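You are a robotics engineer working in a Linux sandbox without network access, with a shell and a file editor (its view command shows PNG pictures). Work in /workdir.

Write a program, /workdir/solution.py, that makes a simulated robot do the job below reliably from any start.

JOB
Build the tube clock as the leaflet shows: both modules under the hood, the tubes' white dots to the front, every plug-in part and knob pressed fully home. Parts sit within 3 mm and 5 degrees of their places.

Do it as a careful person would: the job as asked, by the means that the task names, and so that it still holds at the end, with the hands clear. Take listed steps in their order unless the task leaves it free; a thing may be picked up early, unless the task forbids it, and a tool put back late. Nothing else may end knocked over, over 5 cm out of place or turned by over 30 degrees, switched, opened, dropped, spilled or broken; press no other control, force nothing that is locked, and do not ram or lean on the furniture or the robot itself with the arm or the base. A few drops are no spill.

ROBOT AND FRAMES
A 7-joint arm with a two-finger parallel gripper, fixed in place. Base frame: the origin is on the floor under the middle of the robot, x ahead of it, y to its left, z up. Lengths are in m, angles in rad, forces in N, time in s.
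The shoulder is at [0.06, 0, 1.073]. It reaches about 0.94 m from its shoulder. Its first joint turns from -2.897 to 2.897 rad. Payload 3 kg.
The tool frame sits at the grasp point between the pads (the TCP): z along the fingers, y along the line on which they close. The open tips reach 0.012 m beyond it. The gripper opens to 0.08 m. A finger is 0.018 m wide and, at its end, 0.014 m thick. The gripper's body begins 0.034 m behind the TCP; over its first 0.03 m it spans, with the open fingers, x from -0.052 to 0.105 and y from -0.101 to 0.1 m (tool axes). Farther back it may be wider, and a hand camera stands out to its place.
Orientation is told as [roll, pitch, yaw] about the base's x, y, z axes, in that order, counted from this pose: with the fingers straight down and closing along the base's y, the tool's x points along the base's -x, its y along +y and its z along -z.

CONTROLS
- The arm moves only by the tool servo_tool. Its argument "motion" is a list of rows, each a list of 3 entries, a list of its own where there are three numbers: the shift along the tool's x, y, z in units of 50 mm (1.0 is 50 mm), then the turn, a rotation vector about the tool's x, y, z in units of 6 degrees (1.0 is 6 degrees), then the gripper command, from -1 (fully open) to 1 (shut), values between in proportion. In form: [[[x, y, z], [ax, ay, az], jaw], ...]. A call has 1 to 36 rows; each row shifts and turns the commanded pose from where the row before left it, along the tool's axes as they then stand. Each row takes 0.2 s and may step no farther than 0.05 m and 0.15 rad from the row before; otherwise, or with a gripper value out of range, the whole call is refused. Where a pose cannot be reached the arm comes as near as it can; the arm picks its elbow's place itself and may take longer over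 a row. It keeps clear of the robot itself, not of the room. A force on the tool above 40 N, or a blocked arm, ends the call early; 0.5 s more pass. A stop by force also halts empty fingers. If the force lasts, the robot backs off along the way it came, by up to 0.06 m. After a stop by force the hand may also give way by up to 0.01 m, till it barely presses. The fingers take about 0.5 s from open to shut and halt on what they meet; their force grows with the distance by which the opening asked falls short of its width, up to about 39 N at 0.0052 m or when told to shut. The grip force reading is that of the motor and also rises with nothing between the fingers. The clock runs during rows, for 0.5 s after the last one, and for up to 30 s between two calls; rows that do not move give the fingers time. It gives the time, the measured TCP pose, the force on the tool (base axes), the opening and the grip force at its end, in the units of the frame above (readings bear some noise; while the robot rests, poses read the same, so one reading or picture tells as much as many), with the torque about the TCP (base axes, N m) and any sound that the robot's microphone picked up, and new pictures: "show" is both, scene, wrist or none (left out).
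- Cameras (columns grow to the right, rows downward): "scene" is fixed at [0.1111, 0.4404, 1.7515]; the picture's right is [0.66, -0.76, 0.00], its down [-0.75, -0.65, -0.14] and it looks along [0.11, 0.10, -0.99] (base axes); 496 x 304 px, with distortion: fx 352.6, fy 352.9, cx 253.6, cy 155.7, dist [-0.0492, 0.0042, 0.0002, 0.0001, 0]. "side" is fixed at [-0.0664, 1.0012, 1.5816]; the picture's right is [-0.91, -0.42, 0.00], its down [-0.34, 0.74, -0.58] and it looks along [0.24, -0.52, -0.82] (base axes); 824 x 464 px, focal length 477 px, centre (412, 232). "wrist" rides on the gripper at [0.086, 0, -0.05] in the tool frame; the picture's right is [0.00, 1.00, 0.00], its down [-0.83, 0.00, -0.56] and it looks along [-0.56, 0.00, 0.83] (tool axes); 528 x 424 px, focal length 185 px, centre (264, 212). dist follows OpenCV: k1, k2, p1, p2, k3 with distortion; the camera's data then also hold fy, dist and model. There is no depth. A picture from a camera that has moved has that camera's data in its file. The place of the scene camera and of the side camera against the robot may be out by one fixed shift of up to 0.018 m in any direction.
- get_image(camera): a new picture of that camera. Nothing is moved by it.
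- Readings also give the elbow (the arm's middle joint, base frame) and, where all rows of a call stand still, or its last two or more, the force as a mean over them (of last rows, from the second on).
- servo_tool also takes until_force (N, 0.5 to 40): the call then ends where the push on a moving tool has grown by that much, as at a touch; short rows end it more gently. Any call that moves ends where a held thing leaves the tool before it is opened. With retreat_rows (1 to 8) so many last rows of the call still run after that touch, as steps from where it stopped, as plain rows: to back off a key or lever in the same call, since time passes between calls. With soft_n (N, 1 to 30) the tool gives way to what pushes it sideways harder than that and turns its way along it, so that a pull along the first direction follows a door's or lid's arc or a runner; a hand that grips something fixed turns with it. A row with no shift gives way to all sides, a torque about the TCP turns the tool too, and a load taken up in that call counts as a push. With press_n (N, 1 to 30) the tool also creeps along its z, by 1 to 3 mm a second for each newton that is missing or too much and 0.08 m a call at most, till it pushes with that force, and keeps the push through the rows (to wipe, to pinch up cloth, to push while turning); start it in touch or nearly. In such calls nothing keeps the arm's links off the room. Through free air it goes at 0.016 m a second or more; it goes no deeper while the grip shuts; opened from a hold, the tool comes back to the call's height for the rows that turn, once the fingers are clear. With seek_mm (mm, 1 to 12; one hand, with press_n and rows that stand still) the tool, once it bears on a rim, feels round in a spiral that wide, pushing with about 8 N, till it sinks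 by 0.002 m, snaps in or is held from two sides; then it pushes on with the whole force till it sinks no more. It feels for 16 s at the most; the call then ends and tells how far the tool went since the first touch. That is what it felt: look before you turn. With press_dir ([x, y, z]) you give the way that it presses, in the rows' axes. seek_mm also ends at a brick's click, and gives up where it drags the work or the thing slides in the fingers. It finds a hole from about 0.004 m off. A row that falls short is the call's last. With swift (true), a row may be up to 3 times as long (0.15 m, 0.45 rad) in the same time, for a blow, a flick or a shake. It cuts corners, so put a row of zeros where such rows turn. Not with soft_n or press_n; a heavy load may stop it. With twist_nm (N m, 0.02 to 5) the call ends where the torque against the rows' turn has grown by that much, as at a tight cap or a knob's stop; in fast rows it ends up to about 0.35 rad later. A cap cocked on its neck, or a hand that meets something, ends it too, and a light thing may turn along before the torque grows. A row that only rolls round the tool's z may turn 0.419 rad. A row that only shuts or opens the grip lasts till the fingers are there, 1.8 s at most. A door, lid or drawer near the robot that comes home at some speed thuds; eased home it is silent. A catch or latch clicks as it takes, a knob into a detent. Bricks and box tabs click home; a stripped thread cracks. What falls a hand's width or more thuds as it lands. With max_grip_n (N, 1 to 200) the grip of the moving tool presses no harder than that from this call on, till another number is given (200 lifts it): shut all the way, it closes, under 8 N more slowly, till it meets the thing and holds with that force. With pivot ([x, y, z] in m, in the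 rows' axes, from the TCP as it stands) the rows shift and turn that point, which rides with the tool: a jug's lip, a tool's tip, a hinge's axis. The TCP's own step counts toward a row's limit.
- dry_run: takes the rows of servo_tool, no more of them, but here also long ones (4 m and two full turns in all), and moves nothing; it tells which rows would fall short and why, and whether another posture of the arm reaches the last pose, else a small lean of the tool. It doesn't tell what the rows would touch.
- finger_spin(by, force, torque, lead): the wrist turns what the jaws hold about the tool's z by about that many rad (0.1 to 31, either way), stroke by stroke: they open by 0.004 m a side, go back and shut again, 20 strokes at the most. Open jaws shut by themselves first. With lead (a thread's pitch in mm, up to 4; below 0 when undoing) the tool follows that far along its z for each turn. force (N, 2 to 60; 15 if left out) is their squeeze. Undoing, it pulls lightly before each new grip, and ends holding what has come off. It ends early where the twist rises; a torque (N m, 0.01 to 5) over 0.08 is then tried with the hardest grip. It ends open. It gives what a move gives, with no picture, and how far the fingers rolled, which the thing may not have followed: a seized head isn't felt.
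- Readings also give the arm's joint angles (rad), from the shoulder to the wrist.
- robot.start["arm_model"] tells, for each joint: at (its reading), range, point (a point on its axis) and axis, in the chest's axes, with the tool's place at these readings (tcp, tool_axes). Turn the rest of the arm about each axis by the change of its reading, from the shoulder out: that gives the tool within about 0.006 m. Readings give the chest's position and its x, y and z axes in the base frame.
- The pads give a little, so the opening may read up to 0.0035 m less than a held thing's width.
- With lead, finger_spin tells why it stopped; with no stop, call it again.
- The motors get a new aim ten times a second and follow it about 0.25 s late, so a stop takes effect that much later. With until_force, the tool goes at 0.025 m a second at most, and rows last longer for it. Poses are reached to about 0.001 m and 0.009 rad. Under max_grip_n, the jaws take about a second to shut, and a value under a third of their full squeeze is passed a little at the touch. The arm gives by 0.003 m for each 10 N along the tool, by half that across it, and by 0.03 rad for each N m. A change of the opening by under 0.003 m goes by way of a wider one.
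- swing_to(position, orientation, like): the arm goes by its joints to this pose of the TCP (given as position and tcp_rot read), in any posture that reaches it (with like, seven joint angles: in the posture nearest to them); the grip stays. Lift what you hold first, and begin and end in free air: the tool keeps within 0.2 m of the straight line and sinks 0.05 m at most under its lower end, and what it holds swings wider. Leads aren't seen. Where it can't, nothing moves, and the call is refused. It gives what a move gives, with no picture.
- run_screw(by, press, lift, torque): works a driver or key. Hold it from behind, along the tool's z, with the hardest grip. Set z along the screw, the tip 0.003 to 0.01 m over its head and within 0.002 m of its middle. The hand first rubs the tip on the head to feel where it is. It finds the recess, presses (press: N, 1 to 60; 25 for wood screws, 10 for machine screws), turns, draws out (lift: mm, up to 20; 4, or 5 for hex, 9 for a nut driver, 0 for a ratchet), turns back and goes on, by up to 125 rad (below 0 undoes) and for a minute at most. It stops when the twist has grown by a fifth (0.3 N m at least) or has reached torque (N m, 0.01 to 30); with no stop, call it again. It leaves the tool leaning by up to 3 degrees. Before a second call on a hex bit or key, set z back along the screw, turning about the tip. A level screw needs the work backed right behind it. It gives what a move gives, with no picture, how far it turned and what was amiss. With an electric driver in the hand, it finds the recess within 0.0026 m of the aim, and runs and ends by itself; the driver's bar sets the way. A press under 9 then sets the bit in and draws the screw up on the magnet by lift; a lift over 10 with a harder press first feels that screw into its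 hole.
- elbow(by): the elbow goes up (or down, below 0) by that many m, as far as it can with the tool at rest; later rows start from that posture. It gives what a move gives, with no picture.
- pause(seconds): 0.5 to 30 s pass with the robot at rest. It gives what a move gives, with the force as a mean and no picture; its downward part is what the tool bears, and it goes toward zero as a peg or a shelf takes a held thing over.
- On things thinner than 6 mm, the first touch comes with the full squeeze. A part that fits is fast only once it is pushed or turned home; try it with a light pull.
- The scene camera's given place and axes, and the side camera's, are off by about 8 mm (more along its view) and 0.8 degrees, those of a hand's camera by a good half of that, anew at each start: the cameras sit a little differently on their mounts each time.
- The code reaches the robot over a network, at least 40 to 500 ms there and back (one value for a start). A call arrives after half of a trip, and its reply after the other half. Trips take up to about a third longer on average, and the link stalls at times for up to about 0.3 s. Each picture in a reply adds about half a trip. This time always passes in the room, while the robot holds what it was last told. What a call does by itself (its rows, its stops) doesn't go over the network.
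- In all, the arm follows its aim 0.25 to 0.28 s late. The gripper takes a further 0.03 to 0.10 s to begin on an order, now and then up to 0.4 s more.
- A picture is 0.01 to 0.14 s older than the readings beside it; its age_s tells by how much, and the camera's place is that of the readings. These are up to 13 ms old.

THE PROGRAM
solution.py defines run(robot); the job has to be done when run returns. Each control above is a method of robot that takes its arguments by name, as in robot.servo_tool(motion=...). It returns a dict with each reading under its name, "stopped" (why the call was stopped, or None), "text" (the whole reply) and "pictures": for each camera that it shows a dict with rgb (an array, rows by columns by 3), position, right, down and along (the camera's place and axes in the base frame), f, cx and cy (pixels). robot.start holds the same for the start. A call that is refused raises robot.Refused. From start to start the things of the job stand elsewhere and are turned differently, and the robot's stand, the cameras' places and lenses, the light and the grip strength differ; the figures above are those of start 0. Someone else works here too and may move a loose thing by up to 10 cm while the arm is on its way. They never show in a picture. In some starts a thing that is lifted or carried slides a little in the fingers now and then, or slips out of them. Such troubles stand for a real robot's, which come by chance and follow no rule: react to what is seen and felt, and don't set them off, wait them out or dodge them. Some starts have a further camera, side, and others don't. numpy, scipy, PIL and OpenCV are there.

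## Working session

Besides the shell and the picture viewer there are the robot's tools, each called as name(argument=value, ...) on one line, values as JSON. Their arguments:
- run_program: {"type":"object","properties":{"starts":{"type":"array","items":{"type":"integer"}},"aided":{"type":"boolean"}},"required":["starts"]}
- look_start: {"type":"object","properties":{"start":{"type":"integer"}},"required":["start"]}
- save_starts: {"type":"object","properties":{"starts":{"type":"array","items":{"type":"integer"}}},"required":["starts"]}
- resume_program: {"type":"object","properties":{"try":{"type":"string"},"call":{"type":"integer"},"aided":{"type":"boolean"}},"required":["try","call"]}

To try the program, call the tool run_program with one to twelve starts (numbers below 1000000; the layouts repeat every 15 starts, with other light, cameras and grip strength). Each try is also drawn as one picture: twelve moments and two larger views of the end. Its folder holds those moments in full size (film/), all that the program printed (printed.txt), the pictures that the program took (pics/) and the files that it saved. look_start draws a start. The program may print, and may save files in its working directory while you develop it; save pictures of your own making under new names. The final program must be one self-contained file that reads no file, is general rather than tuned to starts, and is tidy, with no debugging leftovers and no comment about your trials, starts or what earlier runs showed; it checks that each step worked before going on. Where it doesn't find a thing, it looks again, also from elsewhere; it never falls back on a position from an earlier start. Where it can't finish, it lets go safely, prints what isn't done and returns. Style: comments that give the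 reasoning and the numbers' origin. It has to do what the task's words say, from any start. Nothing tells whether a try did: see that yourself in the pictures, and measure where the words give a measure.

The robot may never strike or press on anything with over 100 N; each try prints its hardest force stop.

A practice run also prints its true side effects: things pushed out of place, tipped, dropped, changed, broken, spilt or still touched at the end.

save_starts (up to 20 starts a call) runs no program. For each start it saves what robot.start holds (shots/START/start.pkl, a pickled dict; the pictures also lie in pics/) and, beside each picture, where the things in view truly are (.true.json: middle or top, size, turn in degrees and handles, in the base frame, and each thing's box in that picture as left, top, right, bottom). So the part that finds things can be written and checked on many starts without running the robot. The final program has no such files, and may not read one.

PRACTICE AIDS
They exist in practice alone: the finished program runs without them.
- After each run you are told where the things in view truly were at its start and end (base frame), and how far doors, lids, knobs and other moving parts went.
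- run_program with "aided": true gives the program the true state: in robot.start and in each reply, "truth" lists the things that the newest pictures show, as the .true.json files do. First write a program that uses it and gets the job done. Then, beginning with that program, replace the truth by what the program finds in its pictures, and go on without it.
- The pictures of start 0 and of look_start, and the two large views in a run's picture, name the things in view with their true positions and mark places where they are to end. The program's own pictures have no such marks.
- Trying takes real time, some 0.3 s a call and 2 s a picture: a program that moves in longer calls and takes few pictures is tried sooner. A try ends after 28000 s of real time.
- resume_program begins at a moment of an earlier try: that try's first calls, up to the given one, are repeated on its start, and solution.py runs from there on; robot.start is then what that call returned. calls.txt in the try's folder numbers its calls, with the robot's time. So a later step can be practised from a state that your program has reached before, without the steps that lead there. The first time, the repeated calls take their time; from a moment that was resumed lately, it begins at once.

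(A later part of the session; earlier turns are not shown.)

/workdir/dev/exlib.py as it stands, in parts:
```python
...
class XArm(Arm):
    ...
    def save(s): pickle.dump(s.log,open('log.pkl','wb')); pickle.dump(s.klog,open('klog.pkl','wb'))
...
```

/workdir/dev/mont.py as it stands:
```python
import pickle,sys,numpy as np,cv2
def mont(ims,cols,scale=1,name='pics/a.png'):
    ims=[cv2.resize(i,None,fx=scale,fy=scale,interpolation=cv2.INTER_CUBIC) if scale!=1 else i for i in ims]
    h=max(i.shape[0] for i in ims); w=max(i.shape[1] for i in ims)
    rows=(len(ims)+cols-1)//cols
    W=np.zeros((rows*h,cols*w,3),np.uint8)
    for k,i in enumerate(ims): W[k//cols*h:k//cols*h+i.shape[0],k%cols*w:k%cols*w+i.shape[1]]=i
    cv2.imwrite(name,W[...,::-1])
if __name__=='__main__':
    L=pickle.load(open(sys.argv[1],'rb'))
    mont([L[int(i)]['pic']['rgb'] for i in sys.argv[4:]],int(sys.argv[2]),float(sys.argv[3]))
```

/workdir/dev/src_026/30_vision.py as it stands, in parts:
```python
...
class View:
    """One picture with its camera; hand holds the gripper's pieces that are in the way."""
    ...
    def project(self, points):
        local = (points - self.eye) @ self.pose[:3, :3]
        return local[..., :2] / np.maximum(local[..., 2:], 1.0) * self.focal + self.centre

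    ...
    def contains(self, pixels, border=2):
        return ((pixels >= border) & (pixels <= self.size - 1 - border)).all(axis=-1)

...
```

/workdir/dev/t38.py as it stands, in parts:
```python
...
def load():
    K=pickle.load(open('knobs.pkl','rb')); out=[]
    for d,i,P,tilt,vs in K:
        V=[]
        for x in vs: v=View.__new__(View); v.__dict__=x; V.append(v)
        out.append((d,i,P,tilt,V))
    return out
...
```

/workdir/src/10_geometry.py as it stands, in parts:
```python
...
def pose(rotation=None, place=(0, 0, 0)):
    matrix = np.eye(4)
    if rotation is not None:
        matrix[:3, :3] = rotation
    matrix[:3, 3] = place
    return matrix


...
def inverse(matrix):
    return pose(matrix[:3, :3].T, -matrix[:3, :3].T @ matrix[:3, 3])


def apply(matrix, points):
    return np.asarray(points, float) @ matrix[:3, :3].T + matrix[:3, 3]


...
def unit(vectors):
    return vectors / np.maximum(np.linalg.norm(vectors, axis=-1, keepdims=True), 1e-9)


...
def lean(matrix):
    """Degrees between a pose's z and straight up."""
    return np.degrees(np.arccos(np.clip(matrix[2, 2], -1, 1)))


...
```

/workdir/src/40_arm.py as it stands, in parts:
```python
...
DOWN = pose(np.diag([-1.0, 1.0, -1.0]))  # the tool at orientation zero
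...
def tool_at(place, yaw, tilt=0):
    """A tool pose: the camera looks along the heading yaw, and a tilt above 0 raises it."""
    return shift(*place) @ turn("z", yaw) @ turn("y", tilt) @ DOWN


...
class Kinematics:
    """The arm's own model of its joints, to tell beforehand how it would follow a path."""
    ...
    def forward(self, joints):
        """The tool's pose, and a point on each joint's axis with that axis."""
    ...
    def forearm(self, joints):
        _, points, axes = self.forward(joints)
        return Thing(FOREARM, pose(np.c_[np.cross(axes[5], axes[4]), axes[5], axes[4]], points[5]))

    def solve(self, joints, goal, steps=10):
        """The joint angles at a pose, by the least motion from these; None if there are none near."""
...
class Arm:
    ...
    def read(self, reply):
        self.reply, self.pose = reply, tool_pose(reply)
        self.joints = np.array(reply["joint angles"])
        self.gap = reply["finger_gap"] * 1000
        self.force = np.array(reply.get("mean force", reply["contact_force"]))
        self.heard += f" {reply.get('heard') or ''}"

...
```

```bash
cd /workdir && python3 - <<'EOF'
import pickle, glob, numpy as np
for f in sorted(glob.glob('shots/*/start.pkl'), key=lambda f:int(f.split('/')[1])):
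    s=pickle.load(open(f,'rb')); n=int(f.split('/')[1])
    print(n, n%15, np.round(s['position'],2), np.round(s['joint angles'],1), np.round(s['pictures']['scene']['position'],2), 'side' in s['pictures'])
s=pickle.load(open('shots/164/start.pkl','rb'))
def ray(p,u,v): return np.array(p['position']), np.array(p['along'])+(u-p['cx'])/p['f']*np.array(p['right'])+(v-p['cy'])/p['f']*np.array(p['down'])
o,d=ray(s['pictures']['wrist'],157,155); print(o+d*(0.74-o[2])/d[2], o+d*(0.70-o[2])/d[2])
o,d=ray(s['pictures']['wrist'],197,140); print(o+d*(0.0-o[2])/d[2])
print(s.keys()); print(s['text'])
EOF
ls runs/033_start164/pics
```

```text
0 0 [-0.05  0.5   1.09] [ 0.5 -0.3  1.1  2.2  0.3  1.2  1.5] [0.11 0.44 1.75] True
1 1 [0.37 0.42 1.04] [ 0.9 -0.   0.   2.2  0.   1.   0.9] [0.22 0.23 1.76] True
2 2 [0.35 0.44 1.1 ] [ 1.  -0.1  0.   2.1  0.   1.1  1. ] [0.21 0.13 2.03] True
3 3 [0.23 0.48 1.06] [ 1.2 -0.1  0.   2.2  0.   1.   1.2] [0.38 0.52 2.13] True
4 4 [0.1  0.44 1.02] [ 1.3 -0.3  0.2  2.5  0.1  0.9  1.4] [0.29 0.02 2.04] True
5 5 [-0.1   0.42  1.03] [ 1.4 -0.3  0.5  2.4  0.2  0.9  1.8] [0.13 0.3  1.75] True
6 6 [0.36 0.33 1.04] [ 0.8 -0.3  0.   2.5  0.   1.   0.8] [-0.08  0.67  1.71] True
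7 7 [0.23 0.34 1.  ] [ 1.1 -0.4  0.   2.7  0.   0.9  1.1] [0.15 0.19 1.73] True
8 8 [0.08 0.51 1.05] [ 1.2 -0.1  0.3  2.2  0.   1.   1.5] [-0.01  0.29  2.05] True
9 9 [-0.11  0.47  1.1 ] [ 1.1 -0.2  0.8  2.2  0.2  1.1  1.8] [0.02 0.22 2.09] True
10 10 [0.21 0.33 1.07] [ 1.2 -0.6  0.   2.6  0.   1.1  1.2] [0.18 0.34 1.73] True
11 11 [-0.01  0.46  1.05] [ 0.9 -0.3  0.8  2.4  0.3  1.   1.5] [0.17 0.3  1.68] True
12 12 [0.4  0.27 1.03] [ 0.7 -0.3  0.   2.5  0.   0.9  0.7] [0.04 0.55 1.72] True
13 13 [0.22 0.5  1.06] [ 1.2 -0.   0.   2.2  0.   1.   1.3] [0.41 0.46 1.74] True
14 14 [0.36 0.43 1.06] [ 1.  -0.1  0.   2.2  0.   1.   1. ] [0.26 0.27 1.75] True
15 0 [0.2  0.33 1.02] [ 1.1 -0.5  0.   2.7  0.   0.9  1.1] [0.13 0.23 1.69] True
16 1 [0.08 0.4  1.01] [ 1.3 -0.4  0.2  2.6  0.1  0.9  1.4] [0.27 0.04 1.71] True
19 4 [0.21 0.43 1.06] [ 1.2 -0.3  0.   2.4  0.   1.   1.2] [0.17 0.29 1.75] True
23 8 [-0.19  0.48  1.07] [ 2.  -0.   0.   2.1  0.   1.1  2.1] [0.16 0.36 1.76] True
30 0 [0.38 0.41 1.05] [ 0.9 -0.1  0.   2.2  0.   1.   0.9] [-0.11  0.57  1.71] True
34 4 [0.38 0.31 1.06] [ 0.8 -0.3  0.   2.4  0.   1.   0.8] [0.33 0.67 1.77] True
164 14 [-0.18  0.37  1.04] [ 1.  -0.7  1.1  2.4  0.6  1.2  1.7] [0.12 0.27 1.74] True
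1004 14 [0.37 0.42 1.03] [ 0.9 -0.   0.   2.2  0.   1.   0.9] [0.31 0.2  1.73] True
1013 8 [-0.01  0.47  1.05] [ 0.9 -0.3  0.8  2.3  0.2  1.   1.5] [0.12 0.26 1.7 ] True
2000 5 [0.15 0.42 1.01] [ 1.3 -0.3  0.   2.5  0.   0.9  1.3] [0.24 0.38 1.75] True
2001 6 [0.35 0.4  1.  ] [ 0.9 -0.1  0.   2.3  0.   0.9  0.9] [0.24 0.66 1.77] True
2002 7 [0.33 0.35 1.1 ] [ 0.9 -0.3  0.   2.3  0.   1.1  0.9] [0.09 0.16 2.08] True
2003 8 [0.04 0.5  1.04] [ 1.  -0.1  0.6  2.3  0.1  1.   1.5] [0.19 0.33 1.72] True
2004 9 [0.18 0.42 1.09] [ 1.3 -0.3  0.   2.4  0.   1.1  1.3] [0.46 0.66 1.67] True
2005 10 [0.42 0.23 1.08] [ 0.6 -0.4  0.   2.4  0.   1.1  0.6] [0.16 0.39 1.73] True
2006 11 [-0.16  0.44  1.05] [ 1.9 -0.1  0.1  2.3  0.   1.   2. ] [0.08 0.33 2.1 ] True
2007 12 [-0.08  0.48  1.07] [ 0.9 -0.2  0.9  2.2  0.2  1.1  1.7] [0.34 0.33 1.76] True
2008 13 [0.2  0.38 1.05] [ 1.2 -0.4  0.   2.5  0.   1.   1.2] [0.43 0.18 1.69] True
2009 14 [0.05 0.44 1.08] [ 1.1 -0.4  0.5  2.4  0.2  1.1  1.4] [0.03 0.42 1.75] True
2010 0 [0.23 0.32 1.05] [ 1.1 -0.6  0.   2.7  0.   1.   1.1] [-0.13  0.57  1.7 ] True
2011 1 [0.42 0.16 1.  ] [ 0.4 -0.4  0.   2.7  0.   0.8  0.4] [0.34 0.47 1.77] True
2012 2 [0.18 0.51 1.01] [ 1.3 -0.   0.   2.2  0.   0.9  1.3] [0.19 0.37 1.73] True
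2013 3 [0.43 0.22 1.03] [ 0.5 -0.3  0.   2.5  0.   0.9  0.5] [0.38 0.45 1.78] True
2014 4 [0.22 0.48 1.06] [ 1.2 -0.1  0.   2.2  0.   1.   1.3] [0.26 0.76 2.11] True
2015 5 [0.02 0.45 1.03] [ 0.9 -0.3  0.7  2.4  0.2  1.   1.5] [0.21 0.35 1.74] True
2016 6 [0.23 0.46 1.06] [ 1.2 -0.2  0.   2.3  0.   1.   1.2] [0.15 0.85 1.72] True
2017 7 [-0.08  0.41  1.1 ] [ 1.6 -0.4  0.2  2.4  0.1  1.1  1.8] [0.08 0.08 1.69] True
2018 8 [0.21 0.44 1.04] [ 1.2 -0.2  0.   2.4  0.   1.   1.2] [0.26 0.09 2.01] True
2019 9 [0.   0.37 1.  ] [ 1.  -0.5  0.7  2.7  0.4  0.9  1.4] [0.18 0.37 1.71] True
50008 13 [0.27 0.42 1.06] [ 1.1 -0.2  0.   2.4  0.   1.   1.1] [0.18 0.19 2.05] True
77777 2 [-0.12  0.37  1.1 ] [ 0.9 -0.8  0.9  2.4  0.6  1.3  1.5] [0.15 0.11 2.04] True
123456 6 [0.31 0.41 1.03] [ 1.  -0.2  0.   2.4  0.   0.9  1. ] [0.44 0.71 2.1 ] True
999999 9 [0.41 0.23 1.09] [ 0.6 -0.4  0.   2.4  0.   1.1  0.6] [0.02 0.48 1.67] True
[-0.16315894  0.16073807  0.74      ] [-0.15094995  0.13763201  0.7       ]
[-0.02210003 -0.01290014  0.        ]
dict_keys(['stopped', 'text', 'time_s', 'position', 'tcp_rot', 'contact_force', 'torque', 'finger_gap', 'gripper_force', 'joint angles', 'elbow', 'chest position', 'chest axes', 'pictures', 'arm_model'])
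time_s: 0.0
position: [-0.1843, 0.3667, 1.0432]
tcp_rot: [0.0, 0.0, 0.0]
contact_force: [0.9, -0.1, 0.3]
torque: [-0.01, -0.02, 0.0]
finger_gap: 0.0799
gripper_force: 0.0
joint angles: [0.955, -0.67, 1.098, 2.419, 0.649, 1.159, 1.653]
elbow: [-0.094, -0.0951, 1.3456]
chest position: [0.0001, -0.0, 1.073]
chest axes: [[1.0, 0.0, 0.0], [0.0, 1.0, 0.0], [0.0, 0.0, 1.0]]
000_scene.json
000_scene.png
000_side.json
000_side.png
000_wrist.json
000_wrist.png
007_side.json
007_side.png
```

View /workdir/runs/033_start164/film.png

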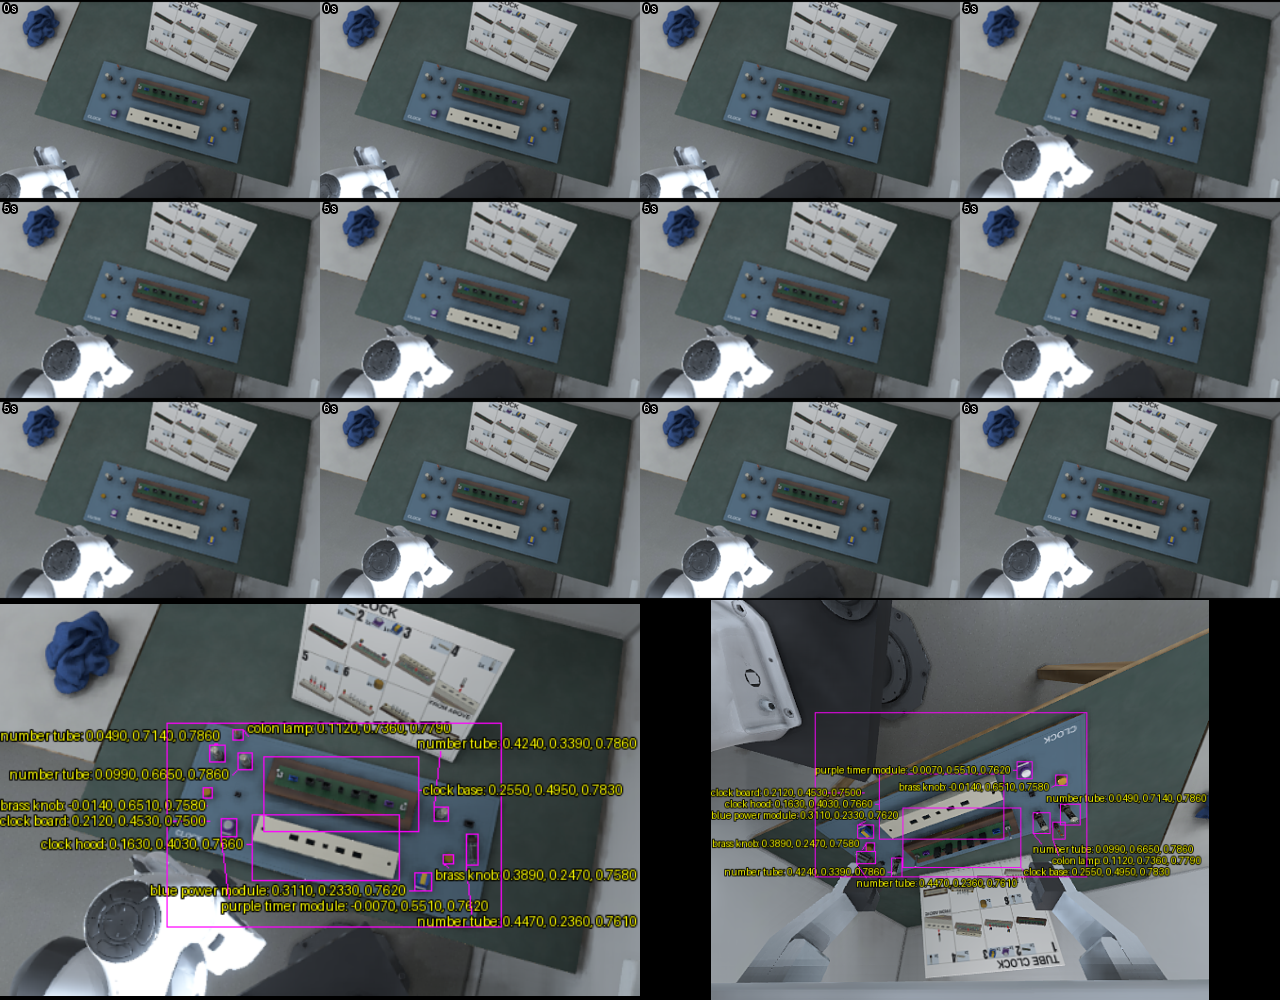

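```bash
cd /workdir && cat dev/core.py | head -20; python3 - <<'EOF'
import pickle, numpy as np, cv2, sys
sys.path.insert(0,'dev')
exec(open('dev/core.py').read())
s=pickle.load(open('shots/164/start.pkl','rb'))
K=Kinematics(s)
for q in (s['joint angles'],[1.1,-0.682,0.881,2.457,0.447,1.168,1.613],[1.18,-0.68,0.77,2.47,0.33,1.17,1.61],[0.363, -1.468, 1.047, 2.478, 1.072, 1.74, 0.569]):
    T,p,a=K.forward(np.array(q)); print(T[:3,3].round(), p[3].round(), p[4].round(), p[6].round())
from PIL import Image
W=Image.new('RGB',(1650,1400))
W.paste(Image.open('runs/033_start164/pics/007_side.png'),(0,0)); W.paste(Image.open('shots/77777/pics/000_side.png'),(825,0))
W.paste(Image.open('shots/2019/pics/000_side.png'),(0,470)); W.paste(Image.open('shots/2007/pics/000_side.png'),(825,470))
for i,n in enumerate((77777,2019,2007)): W.paste(Image.open(f'shots/{n}/pics/000_wrist.png'),(550*i,950))
W.save('pics/a.png')
EOF
```

```text
import pickle,sys,glob,time,json
sys.path.insert(0,'/workdir/dev')
from mont import mont
for _f in sorted(glob.glob('/workdir/src/*.py'))+['/workdir/dev/note.py']: exec(compile(open(_f).read(),_f,'exec'))
np.set_printoptions(precision=2,suppress=True,linewidth=160)
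def overlay(view,things,subjects,centre,r,s,reach=2,gain=1.0):
    c=np.round(view.project(np.array(centre,float))).astype(int) if len(centre)==3 else np.array(centre)
    rx,ry=(r,r) if np.isscalar(r) else r
    A=np.array([[s,0,-(c[0]-rx)*s],[0,s,-(c[1]-ry)*s]],float)
    im=cv2.warpAffine(np.clip(view.rgb/view.gain*gain,0,255).astype(np.uint8),A,(int(2*rx*s),int(2*ry*s)),flags=cv2.INTER_CUBIC)
    for t in subjects:
        e=Edges(view,t,things,reach)
        if not len(e.points): continue
        m=e.misfit()
        for p,w,d in zip(e.pixels,e.weight,m):
            q=A@np.r_[p,1]; cv2.circle(im,(int(q[0]*16),int(q[1]*16)),int(16*max(.6,s/5)),(0,255,0) if w>0 and abs(d)<.7 else (255,0,0),-1,cv2.LINE_AA,4)
    return im[::-1,::-1].copy()
def ortho(view,M,us,vs,z,s,plane='uv'):
    U,V=np.meshgrid(np.arange(us[0],us[1],1/s),np.arange(vs[1],vs[0],-1/s))
    P=np.dstack([U,V,0*U+z]) if plane=='uv' else np.dstack([U,0*U+z,V]) if plane=='uz' else np.dstack([0*U+z,U,V])
[-184.  367. 1043.] [ -96.  -94. 1344.] [-177.  279. 1250.] [-184.  367. 1143.]
[-133.  367. 1082.] [ -68. -112. 1351.] [-140.  268. 1284.] [-141.  361. 1182.]
[-108.  367. 1100.] [ -51. -119. 1356.] [-122.  263. 1299.] [-121.  358. 1199.]
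[ -38.  374. 1069.] [-255.  -43. 1146.] [ -99.  295. 1271.] [ -43.  370. 1169.]
```

View /workdir/pics/a.png

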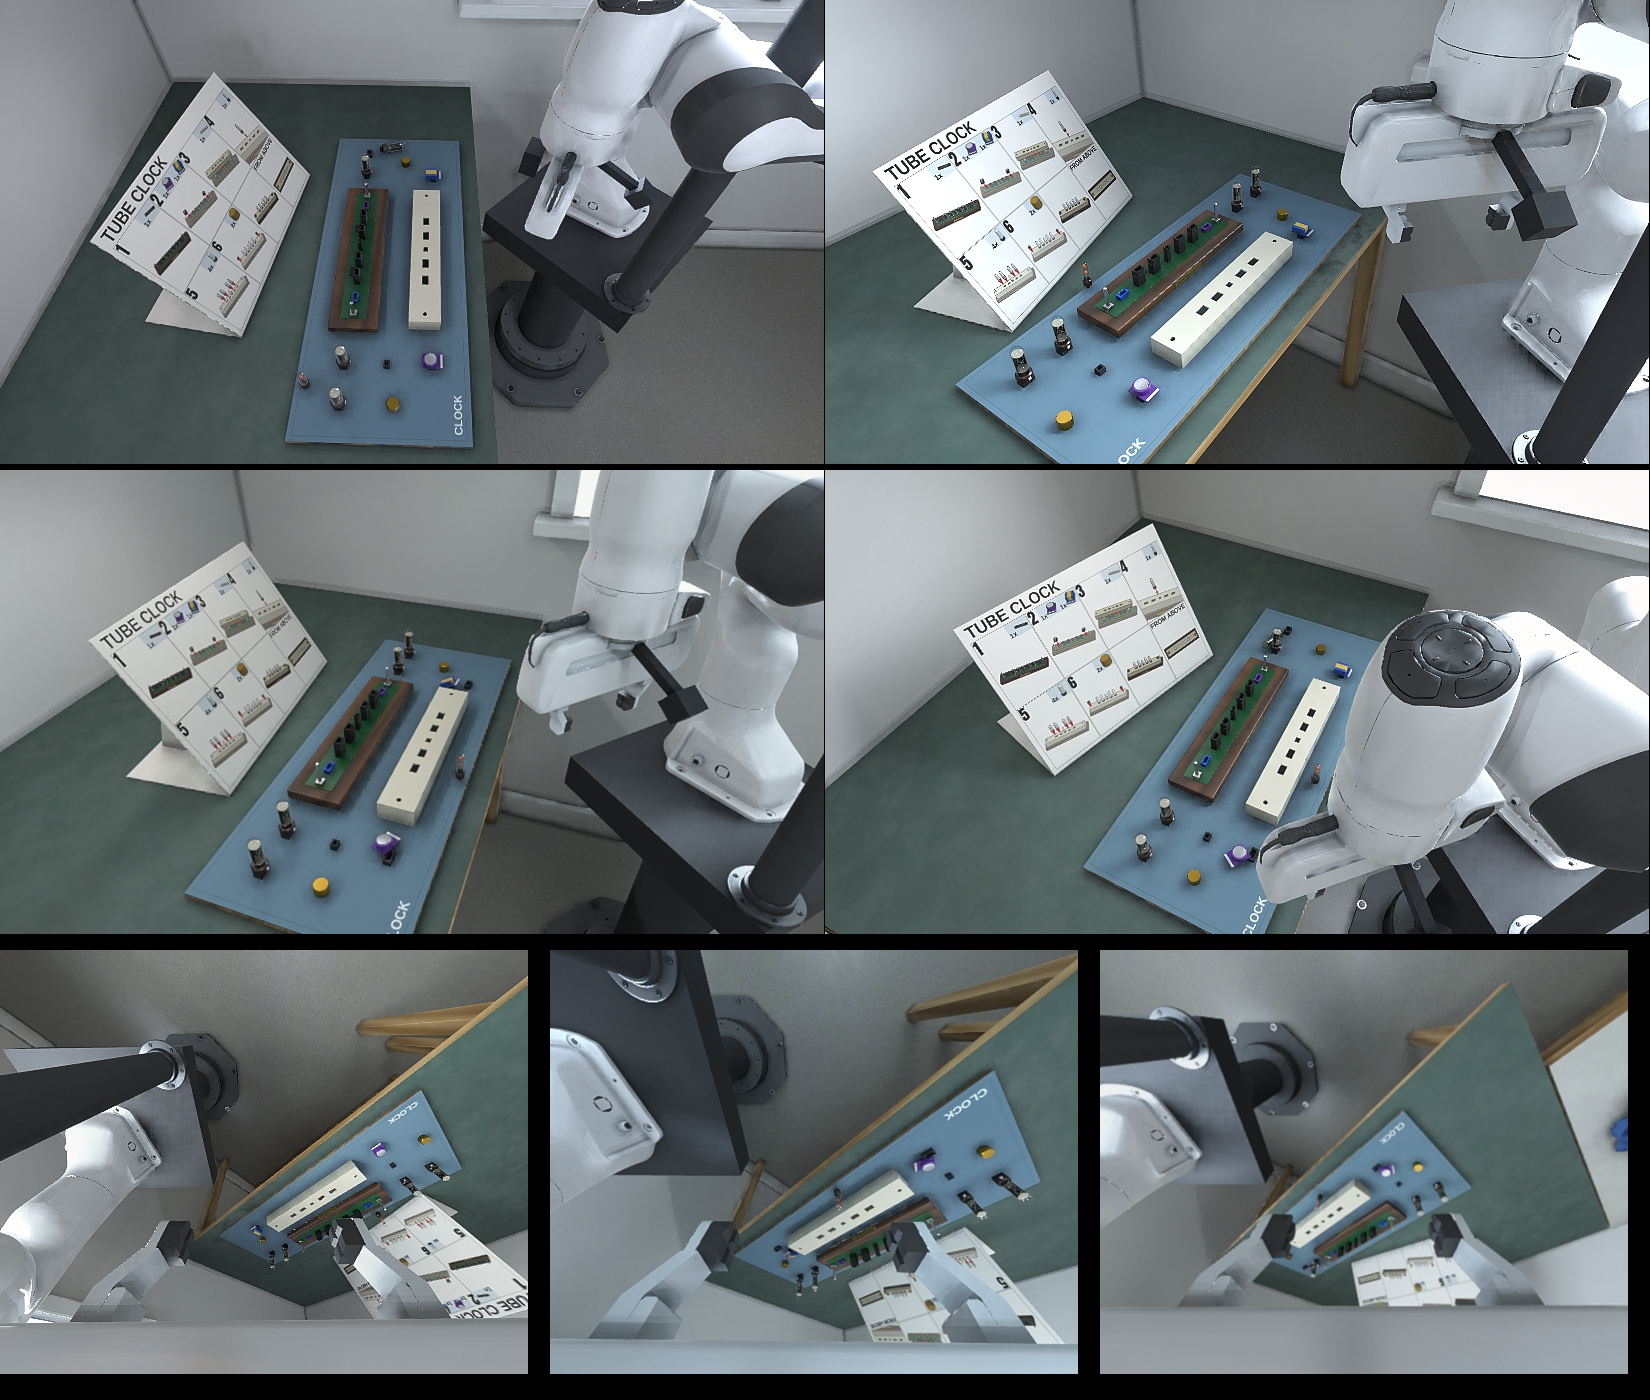

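```bash
cd /workdir && cat > dev/t40.py <<'EOF'
exec(open('dev/core.py').read())
def ray(p,u,v): return np.array(p['position']), np.array(p['along'])+(u-p['cx'])/p['f']*np.array(p['right'])+(v-p['cy'])/p['f']*np.array(p['down'])
L=lambda n: pickle.load(open(f'shots/{n}/start.pkl','rb'))
for n,c,u,v in ((164,'wrist',157,155),(164,'side',628,293),(77777,'wrist',162,114),(2019,'side',766,428),(2007,'wrist',80,85)):
    o,d=ray(L(n)['pictures'][c],u,v); print(n,c,(o+d*(0.74-o[2])/d[2]).round(3))
MAST=np.array([-160,160])
# how high does each side picture see the mast?
for f in sorted(glob.glob('shots/*/start.pkl'), key=lambda f:int(f.split('/')[1])):
    s=pickle.load(open(f,'rb')); out=[]
    for c in ('side','scene'):
        v=View(s['pictures'][c]); zs=[z for z in range(750,2200,10) if (np.r_[MAST,z]-v.eye)@v.pose[:3,2]>100 and v.contains(v.project(np.r_[MAST,z].astype(float)),0) and unit(np.r_[MAST,z]-v.eye)@v.pose[:3,2]>.6]
        out.append(max(zs,default=0))
    K=Kinematics(s); F=K.forearm(np.array(s['joint angles'])).pose
    # mast in forearm's frame at forearm's height
    m=min((apply(inverse(F),np.r_[MAST,z]) for z in range(900,1600,5)),key=lambda p:abs(p[0]))
    if abs(m[1])<200 or max(out)>1400: print(f.split('/')[1], out, m.round())
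EOF
python3 dev/t40.py
```

```text
164 wrist [-0.16  0.16  0.74]
164 side [-0.16  0.14  0.74]
77777 wrist [-0.16  0.17  0.74]
2019 side [-0.16  0.16  0.74]
2007 wrist [-0.17  0.17  0.74]
0 [1180, 0] [   1.   96. -277.]
2 [980, 1420] [   1.  272. -468.]
5 [930, 0] [   2.  122. -183.]
9 [1140, 0] [  -0.  109. -227.]
11 [1070, 0] [  -2.  135. -260.]
19 [1440, 0] [   1.  259. -341.]
23 [1460, 0] [   2.  120. -243.]
164 [1310, 0] [  -2.   -7. -132.]
1013 [1230, 0] [  -0.  142. -265.]
2003 [900, 0] [   1.  188. -311.]
2006 [0, 0] [   1.  123. -194.]
2007 [970, 1300] [  -2.  123. -253.]
2009 [1080, 1280] [  -2.  171. -248.]
2015 [1220, 0] [  -1.  151. -272.]
2017 [1200, 0] [   1.  139. -144.]
2018 [930, 1410] [   0.  259. -354.]
2019 [900, 0] [  -1.  122. -186.]
77777 [970, 0] [   1.   27. -126.]
999999 [1500, 0] [   2.  254. -470.]
```

```bash
cd /workdir && cat > dev/t41.py <<'EOF'
exec(open('dev/core.py').read())
from PIL import Image
W=Image.new('RGB',(1700,1000))
for i,(n,c) in enumerate(((999999,'side'),(23,'side'),(19,'side'),(2,'scene'))):
    s=pickle.load(open(f'shots/{n}/start.pkl','rb')); v=View(s['pictures'][c]); im=np.array(s['pictures'][c]['rgb']).copy()
    for z in range(800,1700,100):
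        p=v.project(np.array([-160.,160,z])).astype(int); cv2.putText(im,f'-{z}',tuple(map(int,p)),0,.45,(255,0,0),1)
    W.paste(Image.fromarray(im),(850*(i%2),500*(i//2)))
W.save('pics/a.png')
EOF
python3 dev/t41.py
```

```text
(no output)
```

View /workdir/pics/a.png

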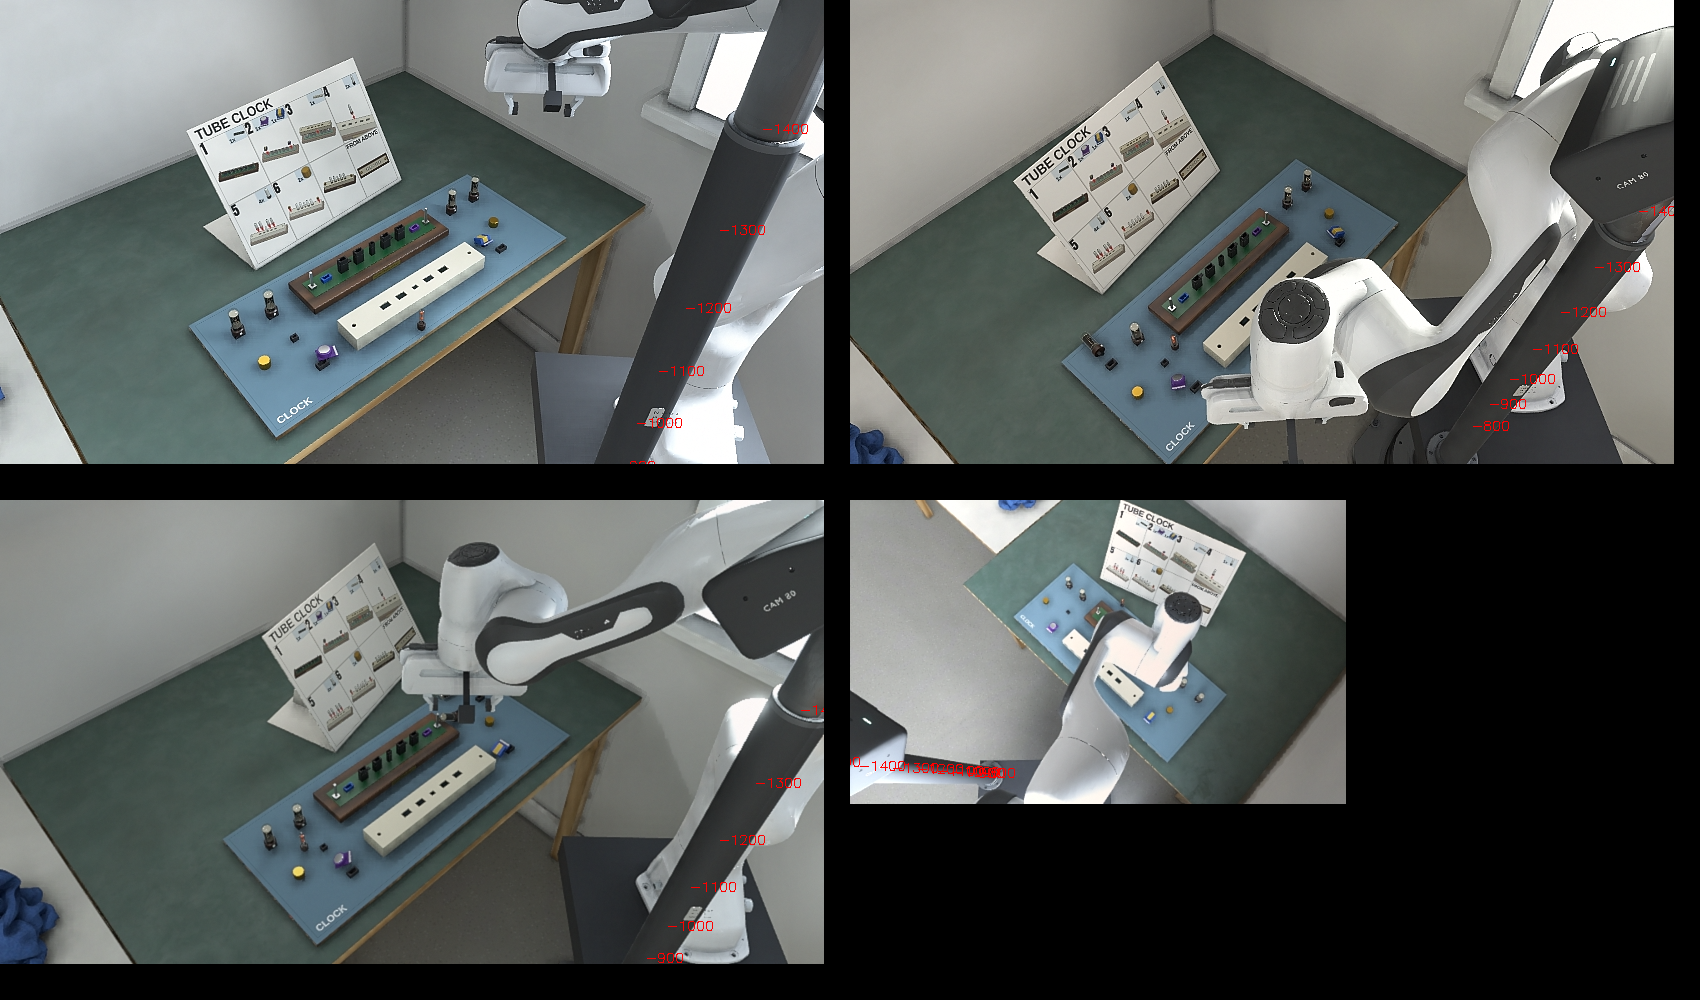

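```bash
cd /workdir && cat > dev/t42.py <<'EOF'
exec(open('dev/core.py').read())
L=lambda n: pickle.load(open(f'shots/{n}/start.pkl','rb'))
K=Kinematics(L(164)); MAST=np.array([-160,160.])
def spheres(q):
    T,p,a=K.forward(q); F=K.forearm(q).pose
    S=[(p[0]+(p[2]-p[0])*s,65) for s in (.3,.6,.9)]+[(p[3]+a[3]*d,62) for d in (-50,0,50)]
    S+=[(apply(F,c),r) for c,r in (((0,55,0),58),((0,75,0),58),((0,0,0),55),((0,0,-220),58),((0,0,-290),58),((0,0,-350),58),((0,50,-180),48),((0,80,-140),28),((0,85,-110),28),((0,90,-80),28),((0,95,-50),28))]
    S+=[(apply(T,c),r) for c,r in (((0,0,-245),55),((0,0,-200),55),((0,0,-140),55),((0,70,-70),40),((0,-70,-70),40),((0,0,-70),45),((95,0,-65),25),((0,45,-10),25),((0,-45,-10),25))]
    return np.array([c for c,r in S]),np.array([r for c,r in S])
def rate(path):
    gap=[];far=0;wall=0;top=0
    for a,b in zip(path,path[1:]):
        g=1e9
        for q in np.linspace(a,b,25)[1:]:
            c,r=spheres(q); d=np.linalg.norm(c[:,:2]-MAST,axis=1)
            head=np.hypot(np.maximum(d-110,0),np.maximum(np.abs(c[:,2]-1650)-200,0))
            g=min(g,(np.minimum(d-33,head)-r).min())
            off=c[:,:2]-K.points[0][:2]
            far=max(far,(-off[:,0]+r).max()); wall=max(wall,(off@[.707,-.707]+r).max()); top=max(top,(c[:,2]+r).max())
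        gap.append(round(g))
    return gap,round(far),round(wall),round(top)
if __name__=='__main__':
  for n in (164,77777):
    q=np.array(L(n)['joint angles']); print(n,q,rate([q,q]))
    for W in ([[1.5,-.7,1.1,2.4,.6,1.2,1.6],[2,-.7,.7,1.2,0,2.6,0],[1,-.7,0,1.2,0,2.6,0]],
              [[1.7,-.7,1.1,2.4,0,1.2,0],[1.7,-.7,1.1,1.3,0,1.2,0],[1.7,-.7,0,1.0,0,1.2,0],[1,-.7,0,1.0,0,1.2,0]],
              [[1.7,-.7,1.1,2.4,0,1.2,0],[1.7,-.7,.6,1.0,0,1.2,0],[1,-.7,0,1.0,0,1.2,0]],
              [[1.7,-.7,1.1,2.4,0,1.2,0],[1.7,-.7,.6,1.2,0,1.2,0],[1,-.7,0,1.2,0,1.2,0]],
              [[1.6,-.8,1.1,2.4,0,1.2,0],[1.4,-.8,.6,1.4,0,1.2,0],[1,-.8,0,1.4,0,1.2,0]],
              [[1.6,-.8,1.1,2.4,0,1.2,0],[1.4,-.8,.6,1.6,0,1.2,0],[1,-.8,0,1.6,0,1.2,0]],
              ):
        W=[np.array(w,float) for w in W]; print(rate([q]+W+[np.array([1,-.3,0,2.3,0,1,0])]), [K.forward(w)[0][:3,3].round().tolist() for w in W], [round(lean(K.forward(w)[0]@DOWN)) for w in W])
EOF
python3 dev/t42.py
```

```text
164 [ 0.95 -0.67  1.1   2.42  0.65  1.16  1.65] ([-9], 370, 95, 1449)
([-4, 29, -41, 29], 544, 237, 1841) [[-335.0, 184.0, 1051.0], [-149.0, -91.0, 1488.0], [97.0, 57.0, 1541.0]] [3, 25, 2]
([-2, 66, -26, 48, 29], 597, 224, 1907) [[-313.0, 176.0, 1083.0], [-488.0, -103.0, 1550.0], [48.0, 94.0, 1861.0], [111.0, 80.0, 1861.0]] [35, 64, 94, 94]
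([-2, 11, -39, 29], 547, 210, 1907) [[-313.0, 176.0, 1083.0], [-267.0, -25.0, 1796.0], [111.0, 80.0, 1861.0]] [35, 89, 94]
([-2, -24, -54, 29], 539, 210, 1891) [[-313.0, 176.0, 1083.0], [-298.0, 60.0, 1736.0], [162.0, 158.0, 1805.0]] [35, 78, 83]
([-2, -45, -73, 29], 507, 213, 1865) [[-294.0, 210.0, 1105.0], [-269.0, 183.0, 1676.0], [169.0, 169.0, 1754.0]] [40, 73, 77]
([-2, -55, -78, 36], 503, 213, 1830) [[-294.0, 210.0, 1105.0], [-252.0, 255.0, 1595.0], [208.0, 230.0, 1673.0]] [40, 63, 65]
77777 [ 0.94 -0.77  0.9   2.4   0.6   1.33  1.52] ([-24], 320, 95, 1451)
([-17, 29, -41, 29], 544, 237, 1841) [[-335.0, 184.0, 1051.0], [-149.0, -91.0, 1488.0], [97.0, 57.0, 1541.0]] [3, 25, 2]
([-14, 66, -26, 48, 29], 597, 224, 1907) [[-313.0, 176.0, 1083.0], [-488.0, -103.0, 1550.0], [48.0, 94.0, 1861.0], [111.0, 80.0, 1861.0]] [35, 64, 94, 94]
([-14, 11, -39, 29], 547, 210, 1907) [[-313.0, 176.0, 1083.0], [-267.0, -25.0, 1796.0], [111.0, 80.0, 1861.0]] [35, 89, 94]
([-14, -24, -54, 29], 539, 210, 1891) [[-313.0, 176.0, 1083.0], [-298.0, 60.0, 1736.0], [162.0, 158.0, 1805.0]] [35, 78, 83]
([-14, -45, -73, 29], 507, 213, 1865) [[-294.0, 210.0, 1105.0], [-269.0, 183.0, 1676.0], [169.0, 169.0, 1754.0]] [40, 73, 77]
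([-14, -55, -78, 36], 503, 213, 1830) [[-294.0, 210.0, 1105.0], [-252.0, 255.0, 1595.0], [208.0, 230.0, 1673.0]] [40, 63, 65]
```

```bash
cd /workdir && cat > dev/t43.py <<'EOF'
__name__='x'
exec(open('dev/t42.py').read().replace('25)[1:]','12)[1:]'))
qs=[np.array(L(n)['joint angles']) for n in (164,77777)]; end=np.array([.8,-.3,0,2.3,0,1,0])
def cost(W):
    g,far,wall,top=rate(list(W)+[end]); first=[rate([q,W[0]])[0][0] for q in qs]
    return -min(min(g),45)+max(far-540,0)+max(wall-250,0)+max(top-1950,0)/2+3*max(0,2-first[0])+3*max(0,-10-first[1])+2*np.abs(np.diff([qs[0],*W,end],axis=0)).sum(), g,first,far,wall,top
rng=np.random.default_rng(int(sys.argv[1]))
W=np.array([[1.5,-.7,1.1,2.4,.6,1.2,1.6],[1.8,-.7,.7,1.0,0,2,0],[.8,-.7,0,1.0,0,2,0]]); c=cost(W); t=time.time()
while time.time()-t<70:
    V=np.clip(W+np.round(rng.normal(0,.15,W.shape)*(rng.random(W.shape)<.25),1),K.limits[:,0]+.15,K.limits[:,1]-.15).round(1); d=cost(V)
    if d[0]<c[0]+rng.exponential(.7): W,c=V,d
print(W,c,[K.forward(w)[0][:3,3].round().tolist() for w in W])
EOF
export OMP_NUM_THREADS=1; python3 dev/t43.py 1 & python3 dev/t43.py 2; wait
```

```text
[[ 1.5 -1.   1.   1.9  0.6  2.2  1.2]
 [ 1.4 -1.3  0.8  1.1  1.1  2.6  0.3]
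 [ 0.8 -1.5 -0.3  1.4  0.8  2.4  0.5]] (np.float64(-16.529999999999998), [142, 177, 60], [10, -5], 536, 231, 1778) [[-317.0, -20.0, 1214.0], [-334.0, -326.0, 1282.0], [-153.0, -179.0, 1499.0]]
[[ 1.5 -1.5  1.   1.5 -0.6  1.5  1.7]
 [ 1.3 -1.5  0.1  1.9 -0.4  0.6  0.6]
 [ 1.1 -0.8 -0.4  2.5  0.1  0.7 -0.1]] (np.float64(-19.142000000000003), [112, 67, 60], [22, -9], 540, 250, 1779) [[-377.0, -208.0, 1496.0], [-18.0, -95.0, 1749.0], [395.0, 282.0, 1268.0]]
```

```bash
cd /workdir && cat > dev/t43.py <<'EOF'
__name__='x'
exec(open('dev/t42.py').read().replace('25)[1:]','12)[1:]'))
qs=[np.array(L(n)['joint angles']) for n in (164,77777)]; end=np.array([.8,-.5,0,2.3,0,1,1.0])
def cost(W):
    g,far,wall,top=rate(list(W)+[end]); F=[rate([q,q+[.3,0,0,0,0,0,0],W[0]]) for q in qs]; first=[f[0] for f in F]; far=max(far,*[f[1] for f in F])
    return -min(*g,first[0][1],first[1][1]+15,60)+max(far-540,0)+max(wall-220,0)+max(top-1900,0)/2+2*np.abs(np.diff([qs[0],*W,end],axis=0)).sum(), g,first,far,wall,top
rng=np.random.default_rng(int(sys.argv[1]))
W=np.array([[1.4,-1.2,1.0,1.5,0,1.5,1.5],[.8,-1.2,0,1.4,0,1.5,1.5]]); c=cost(W); t=time.time()
while time.time()-t<50:
    V=np.clip(W+np.round(rng.normal(0,.15,W.shape)*(rng.random(W.shape)<.25),1),K.limits[:,0]+.15,K.limits[:,1]-.15).round(1); d=cost(V)
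    if d[0]<c[0]+rng.exponential(.5): W,c=V,d
print(W,c,[K.forward(w)[0][:3,3].round().tolist() for w in W])
EOF
export OMP_NUM_THREADS=1; python3 dev/t43.py 1 & python3 dev/t43.py 2; wait
```

```text
[[ 1.5 -1.   0.9  1.6 -0.4  1.5  1.7]
 [ 0.8 -1.5 -0.1  1.2  0.   1.1  1.5]] (np.float64(21.458), [-2, 54], [[-3, 21], [-21, -16]], 524, 214, 1872) [[-330.0, 83.0, 1528.0], [-184.0, -341.0, 1724.0]]
[[ 1.4 -1.2  0.9  1.6 -0.2  1.5  1.7]
 [ 1.  -1.1  0.   1.1  0.   1.4  1.7]] (np.float64(19.057999999999996), [10, 30], [[-3, 21], [-21, -17]], 538, 209, 1899) [[-358.0, 35.0, 1498.0], [-14.0, -116.0, 1796.0]]
```

```bash
cd /workdir && cat > dev/t43.py <<'EOF'
__name__='x'
exec(open('dev/t42.py').read().replace('25)[1:]','9)[1:]'))
qs=[np.array(L(n)['joint angles']) for n in (164,77777)]; end=np.array([.8,-.5,0,2.3,0,1,1.0])
rng=np.random.default_rng(0)
while len(qs)<5:
    q=K.solve(qs[0]+rng.normal(0,.08,7),tool_at(rng.uniform([-210,330,1000],[-80,440,1100]),0),20)
    if q is None: continue
    F=K.forearm(q).pose; m=min((apply(inverse(F),np.r_[MAST,z]) for z in range(900,1600,10)),key=lambda p:abs(p[0]))
    if m[1]<60 and rate([q,q])[0][0]>-20: qs.append(q); print(q,m.round(),K.forward(q)[0][:3,3].round())
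g0=[rate([q,q])[0][0] for q in qs]
def cost(W):
    g,far,wall,top=rate(list(W[1:])+[end]); F=[rate([q,q+W[0],W[1]]) for q in qs]; first=[f[0] for f in F]; far=max(far,*[f[1] for f in F])
    return (-min(*g,*[f[1]+20 for f in first],55)+2*sum(max(0,min(a+3,10)-f[0]) for a,f in zip(g0,first))+max(far-570,0)+max(wall-235,0)+max(top-1900,0)/2+2*np.abs(np.diff([qs[0],qs[0]+W[0],*W[1:],end],axis=0)).sum()), g,first,far,wall,top
rng=np.random.default_rng(int(sys.argv[1]))
W=np.array([[.2,0,.2,-.2,0,0,0],[1.4,-1.3,.9,1.4,0,1.5,1.5],[.9,-1.4,-.2,1.3,0,1.5,1.5]]); c=cost(W); t=time.time(); print(g0,c)
while time.time()-t<80:
    V=(W+np.round(rng.normal(0,.12,W.shape)*(rng.random(W.shape)<.2),1)).round(1); V[:,1]=np.maximum(V[:,1],-1.5); d=cost(V)
    if d[0]<c[0]+rng.exponential(.5): W,c=V,d
print(W,c,[K.forward(w)[0][:3,3].round().tolist() for w in W[1:]])
EOF
export OMP_NUM_THREADS=1; python3 dev/t43.py 1 & python3 dev/t43.py 2 | tail -4; wait
```

```text
[ 1.1  -0.78  0.84  2.5   0.58  1.28  1.58] [ -2.  33. -96.] [-129.  339. 1083.]
[ 0.95 -0.64  1.13  2.39  0.64  1.15  1.69] [  -4.  -15. -137.] [-201.  368. 1043.]
[ 0.94 -0.83  1.04  2.43  0.72  1.3   1.56] [   2.  -10. -106.] [-168.  351. 1067.]
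[-9, -24, -7, -12, 12] (np.float64(26.67), [119, 66], [[0, 82], [-10, 32], [-16, 33], [-2, 82], [10, 86]], 607, 209, 1823)
[[ 0.   0.   0.4 -0.2 -0.5  0.1  0.2]
 [ 1.2 -1.5  0.8  1.8  0.1  1.2  1.6]
 [ 1.  -1.5 -0.1  1.5  0.   0.9  1.5]] (np.float64(-37.894000000000005), [58, 56], [[-3, 67], [-11, 55], [-4, 35], [-5, 69], [15, 64]], 564, 205, 1852) [[-378.0, 75.0, 1481.0], [-38.0, -275.0, 1756.0]]
[-9, -24, -7, -12, 12] (np.float64(26.67), [119, 66], [[0, 82], [-10, 32], [-16, 33], [-2, 82], [10, 86]], 607, 209, 1823)
[[-0.1  0.1  0.6 -0.2 -0.1  0.3  0. ]
 [ 1.1 -1.5  0.6  1.6  0.7  2.1  1.1]
 [ 1.  -1.5 -0.1  1.5  0.1  1.2  1.1]] (np.float64(-33.926), [82, 56], [[-6, 65], [-13, 40], [2, 36], [-8, 69], [19, 69]], 559, 210, 1821) [[-354.0, -11.0, 1366.0], [-26.0, -220.0, 1717.0]]
```

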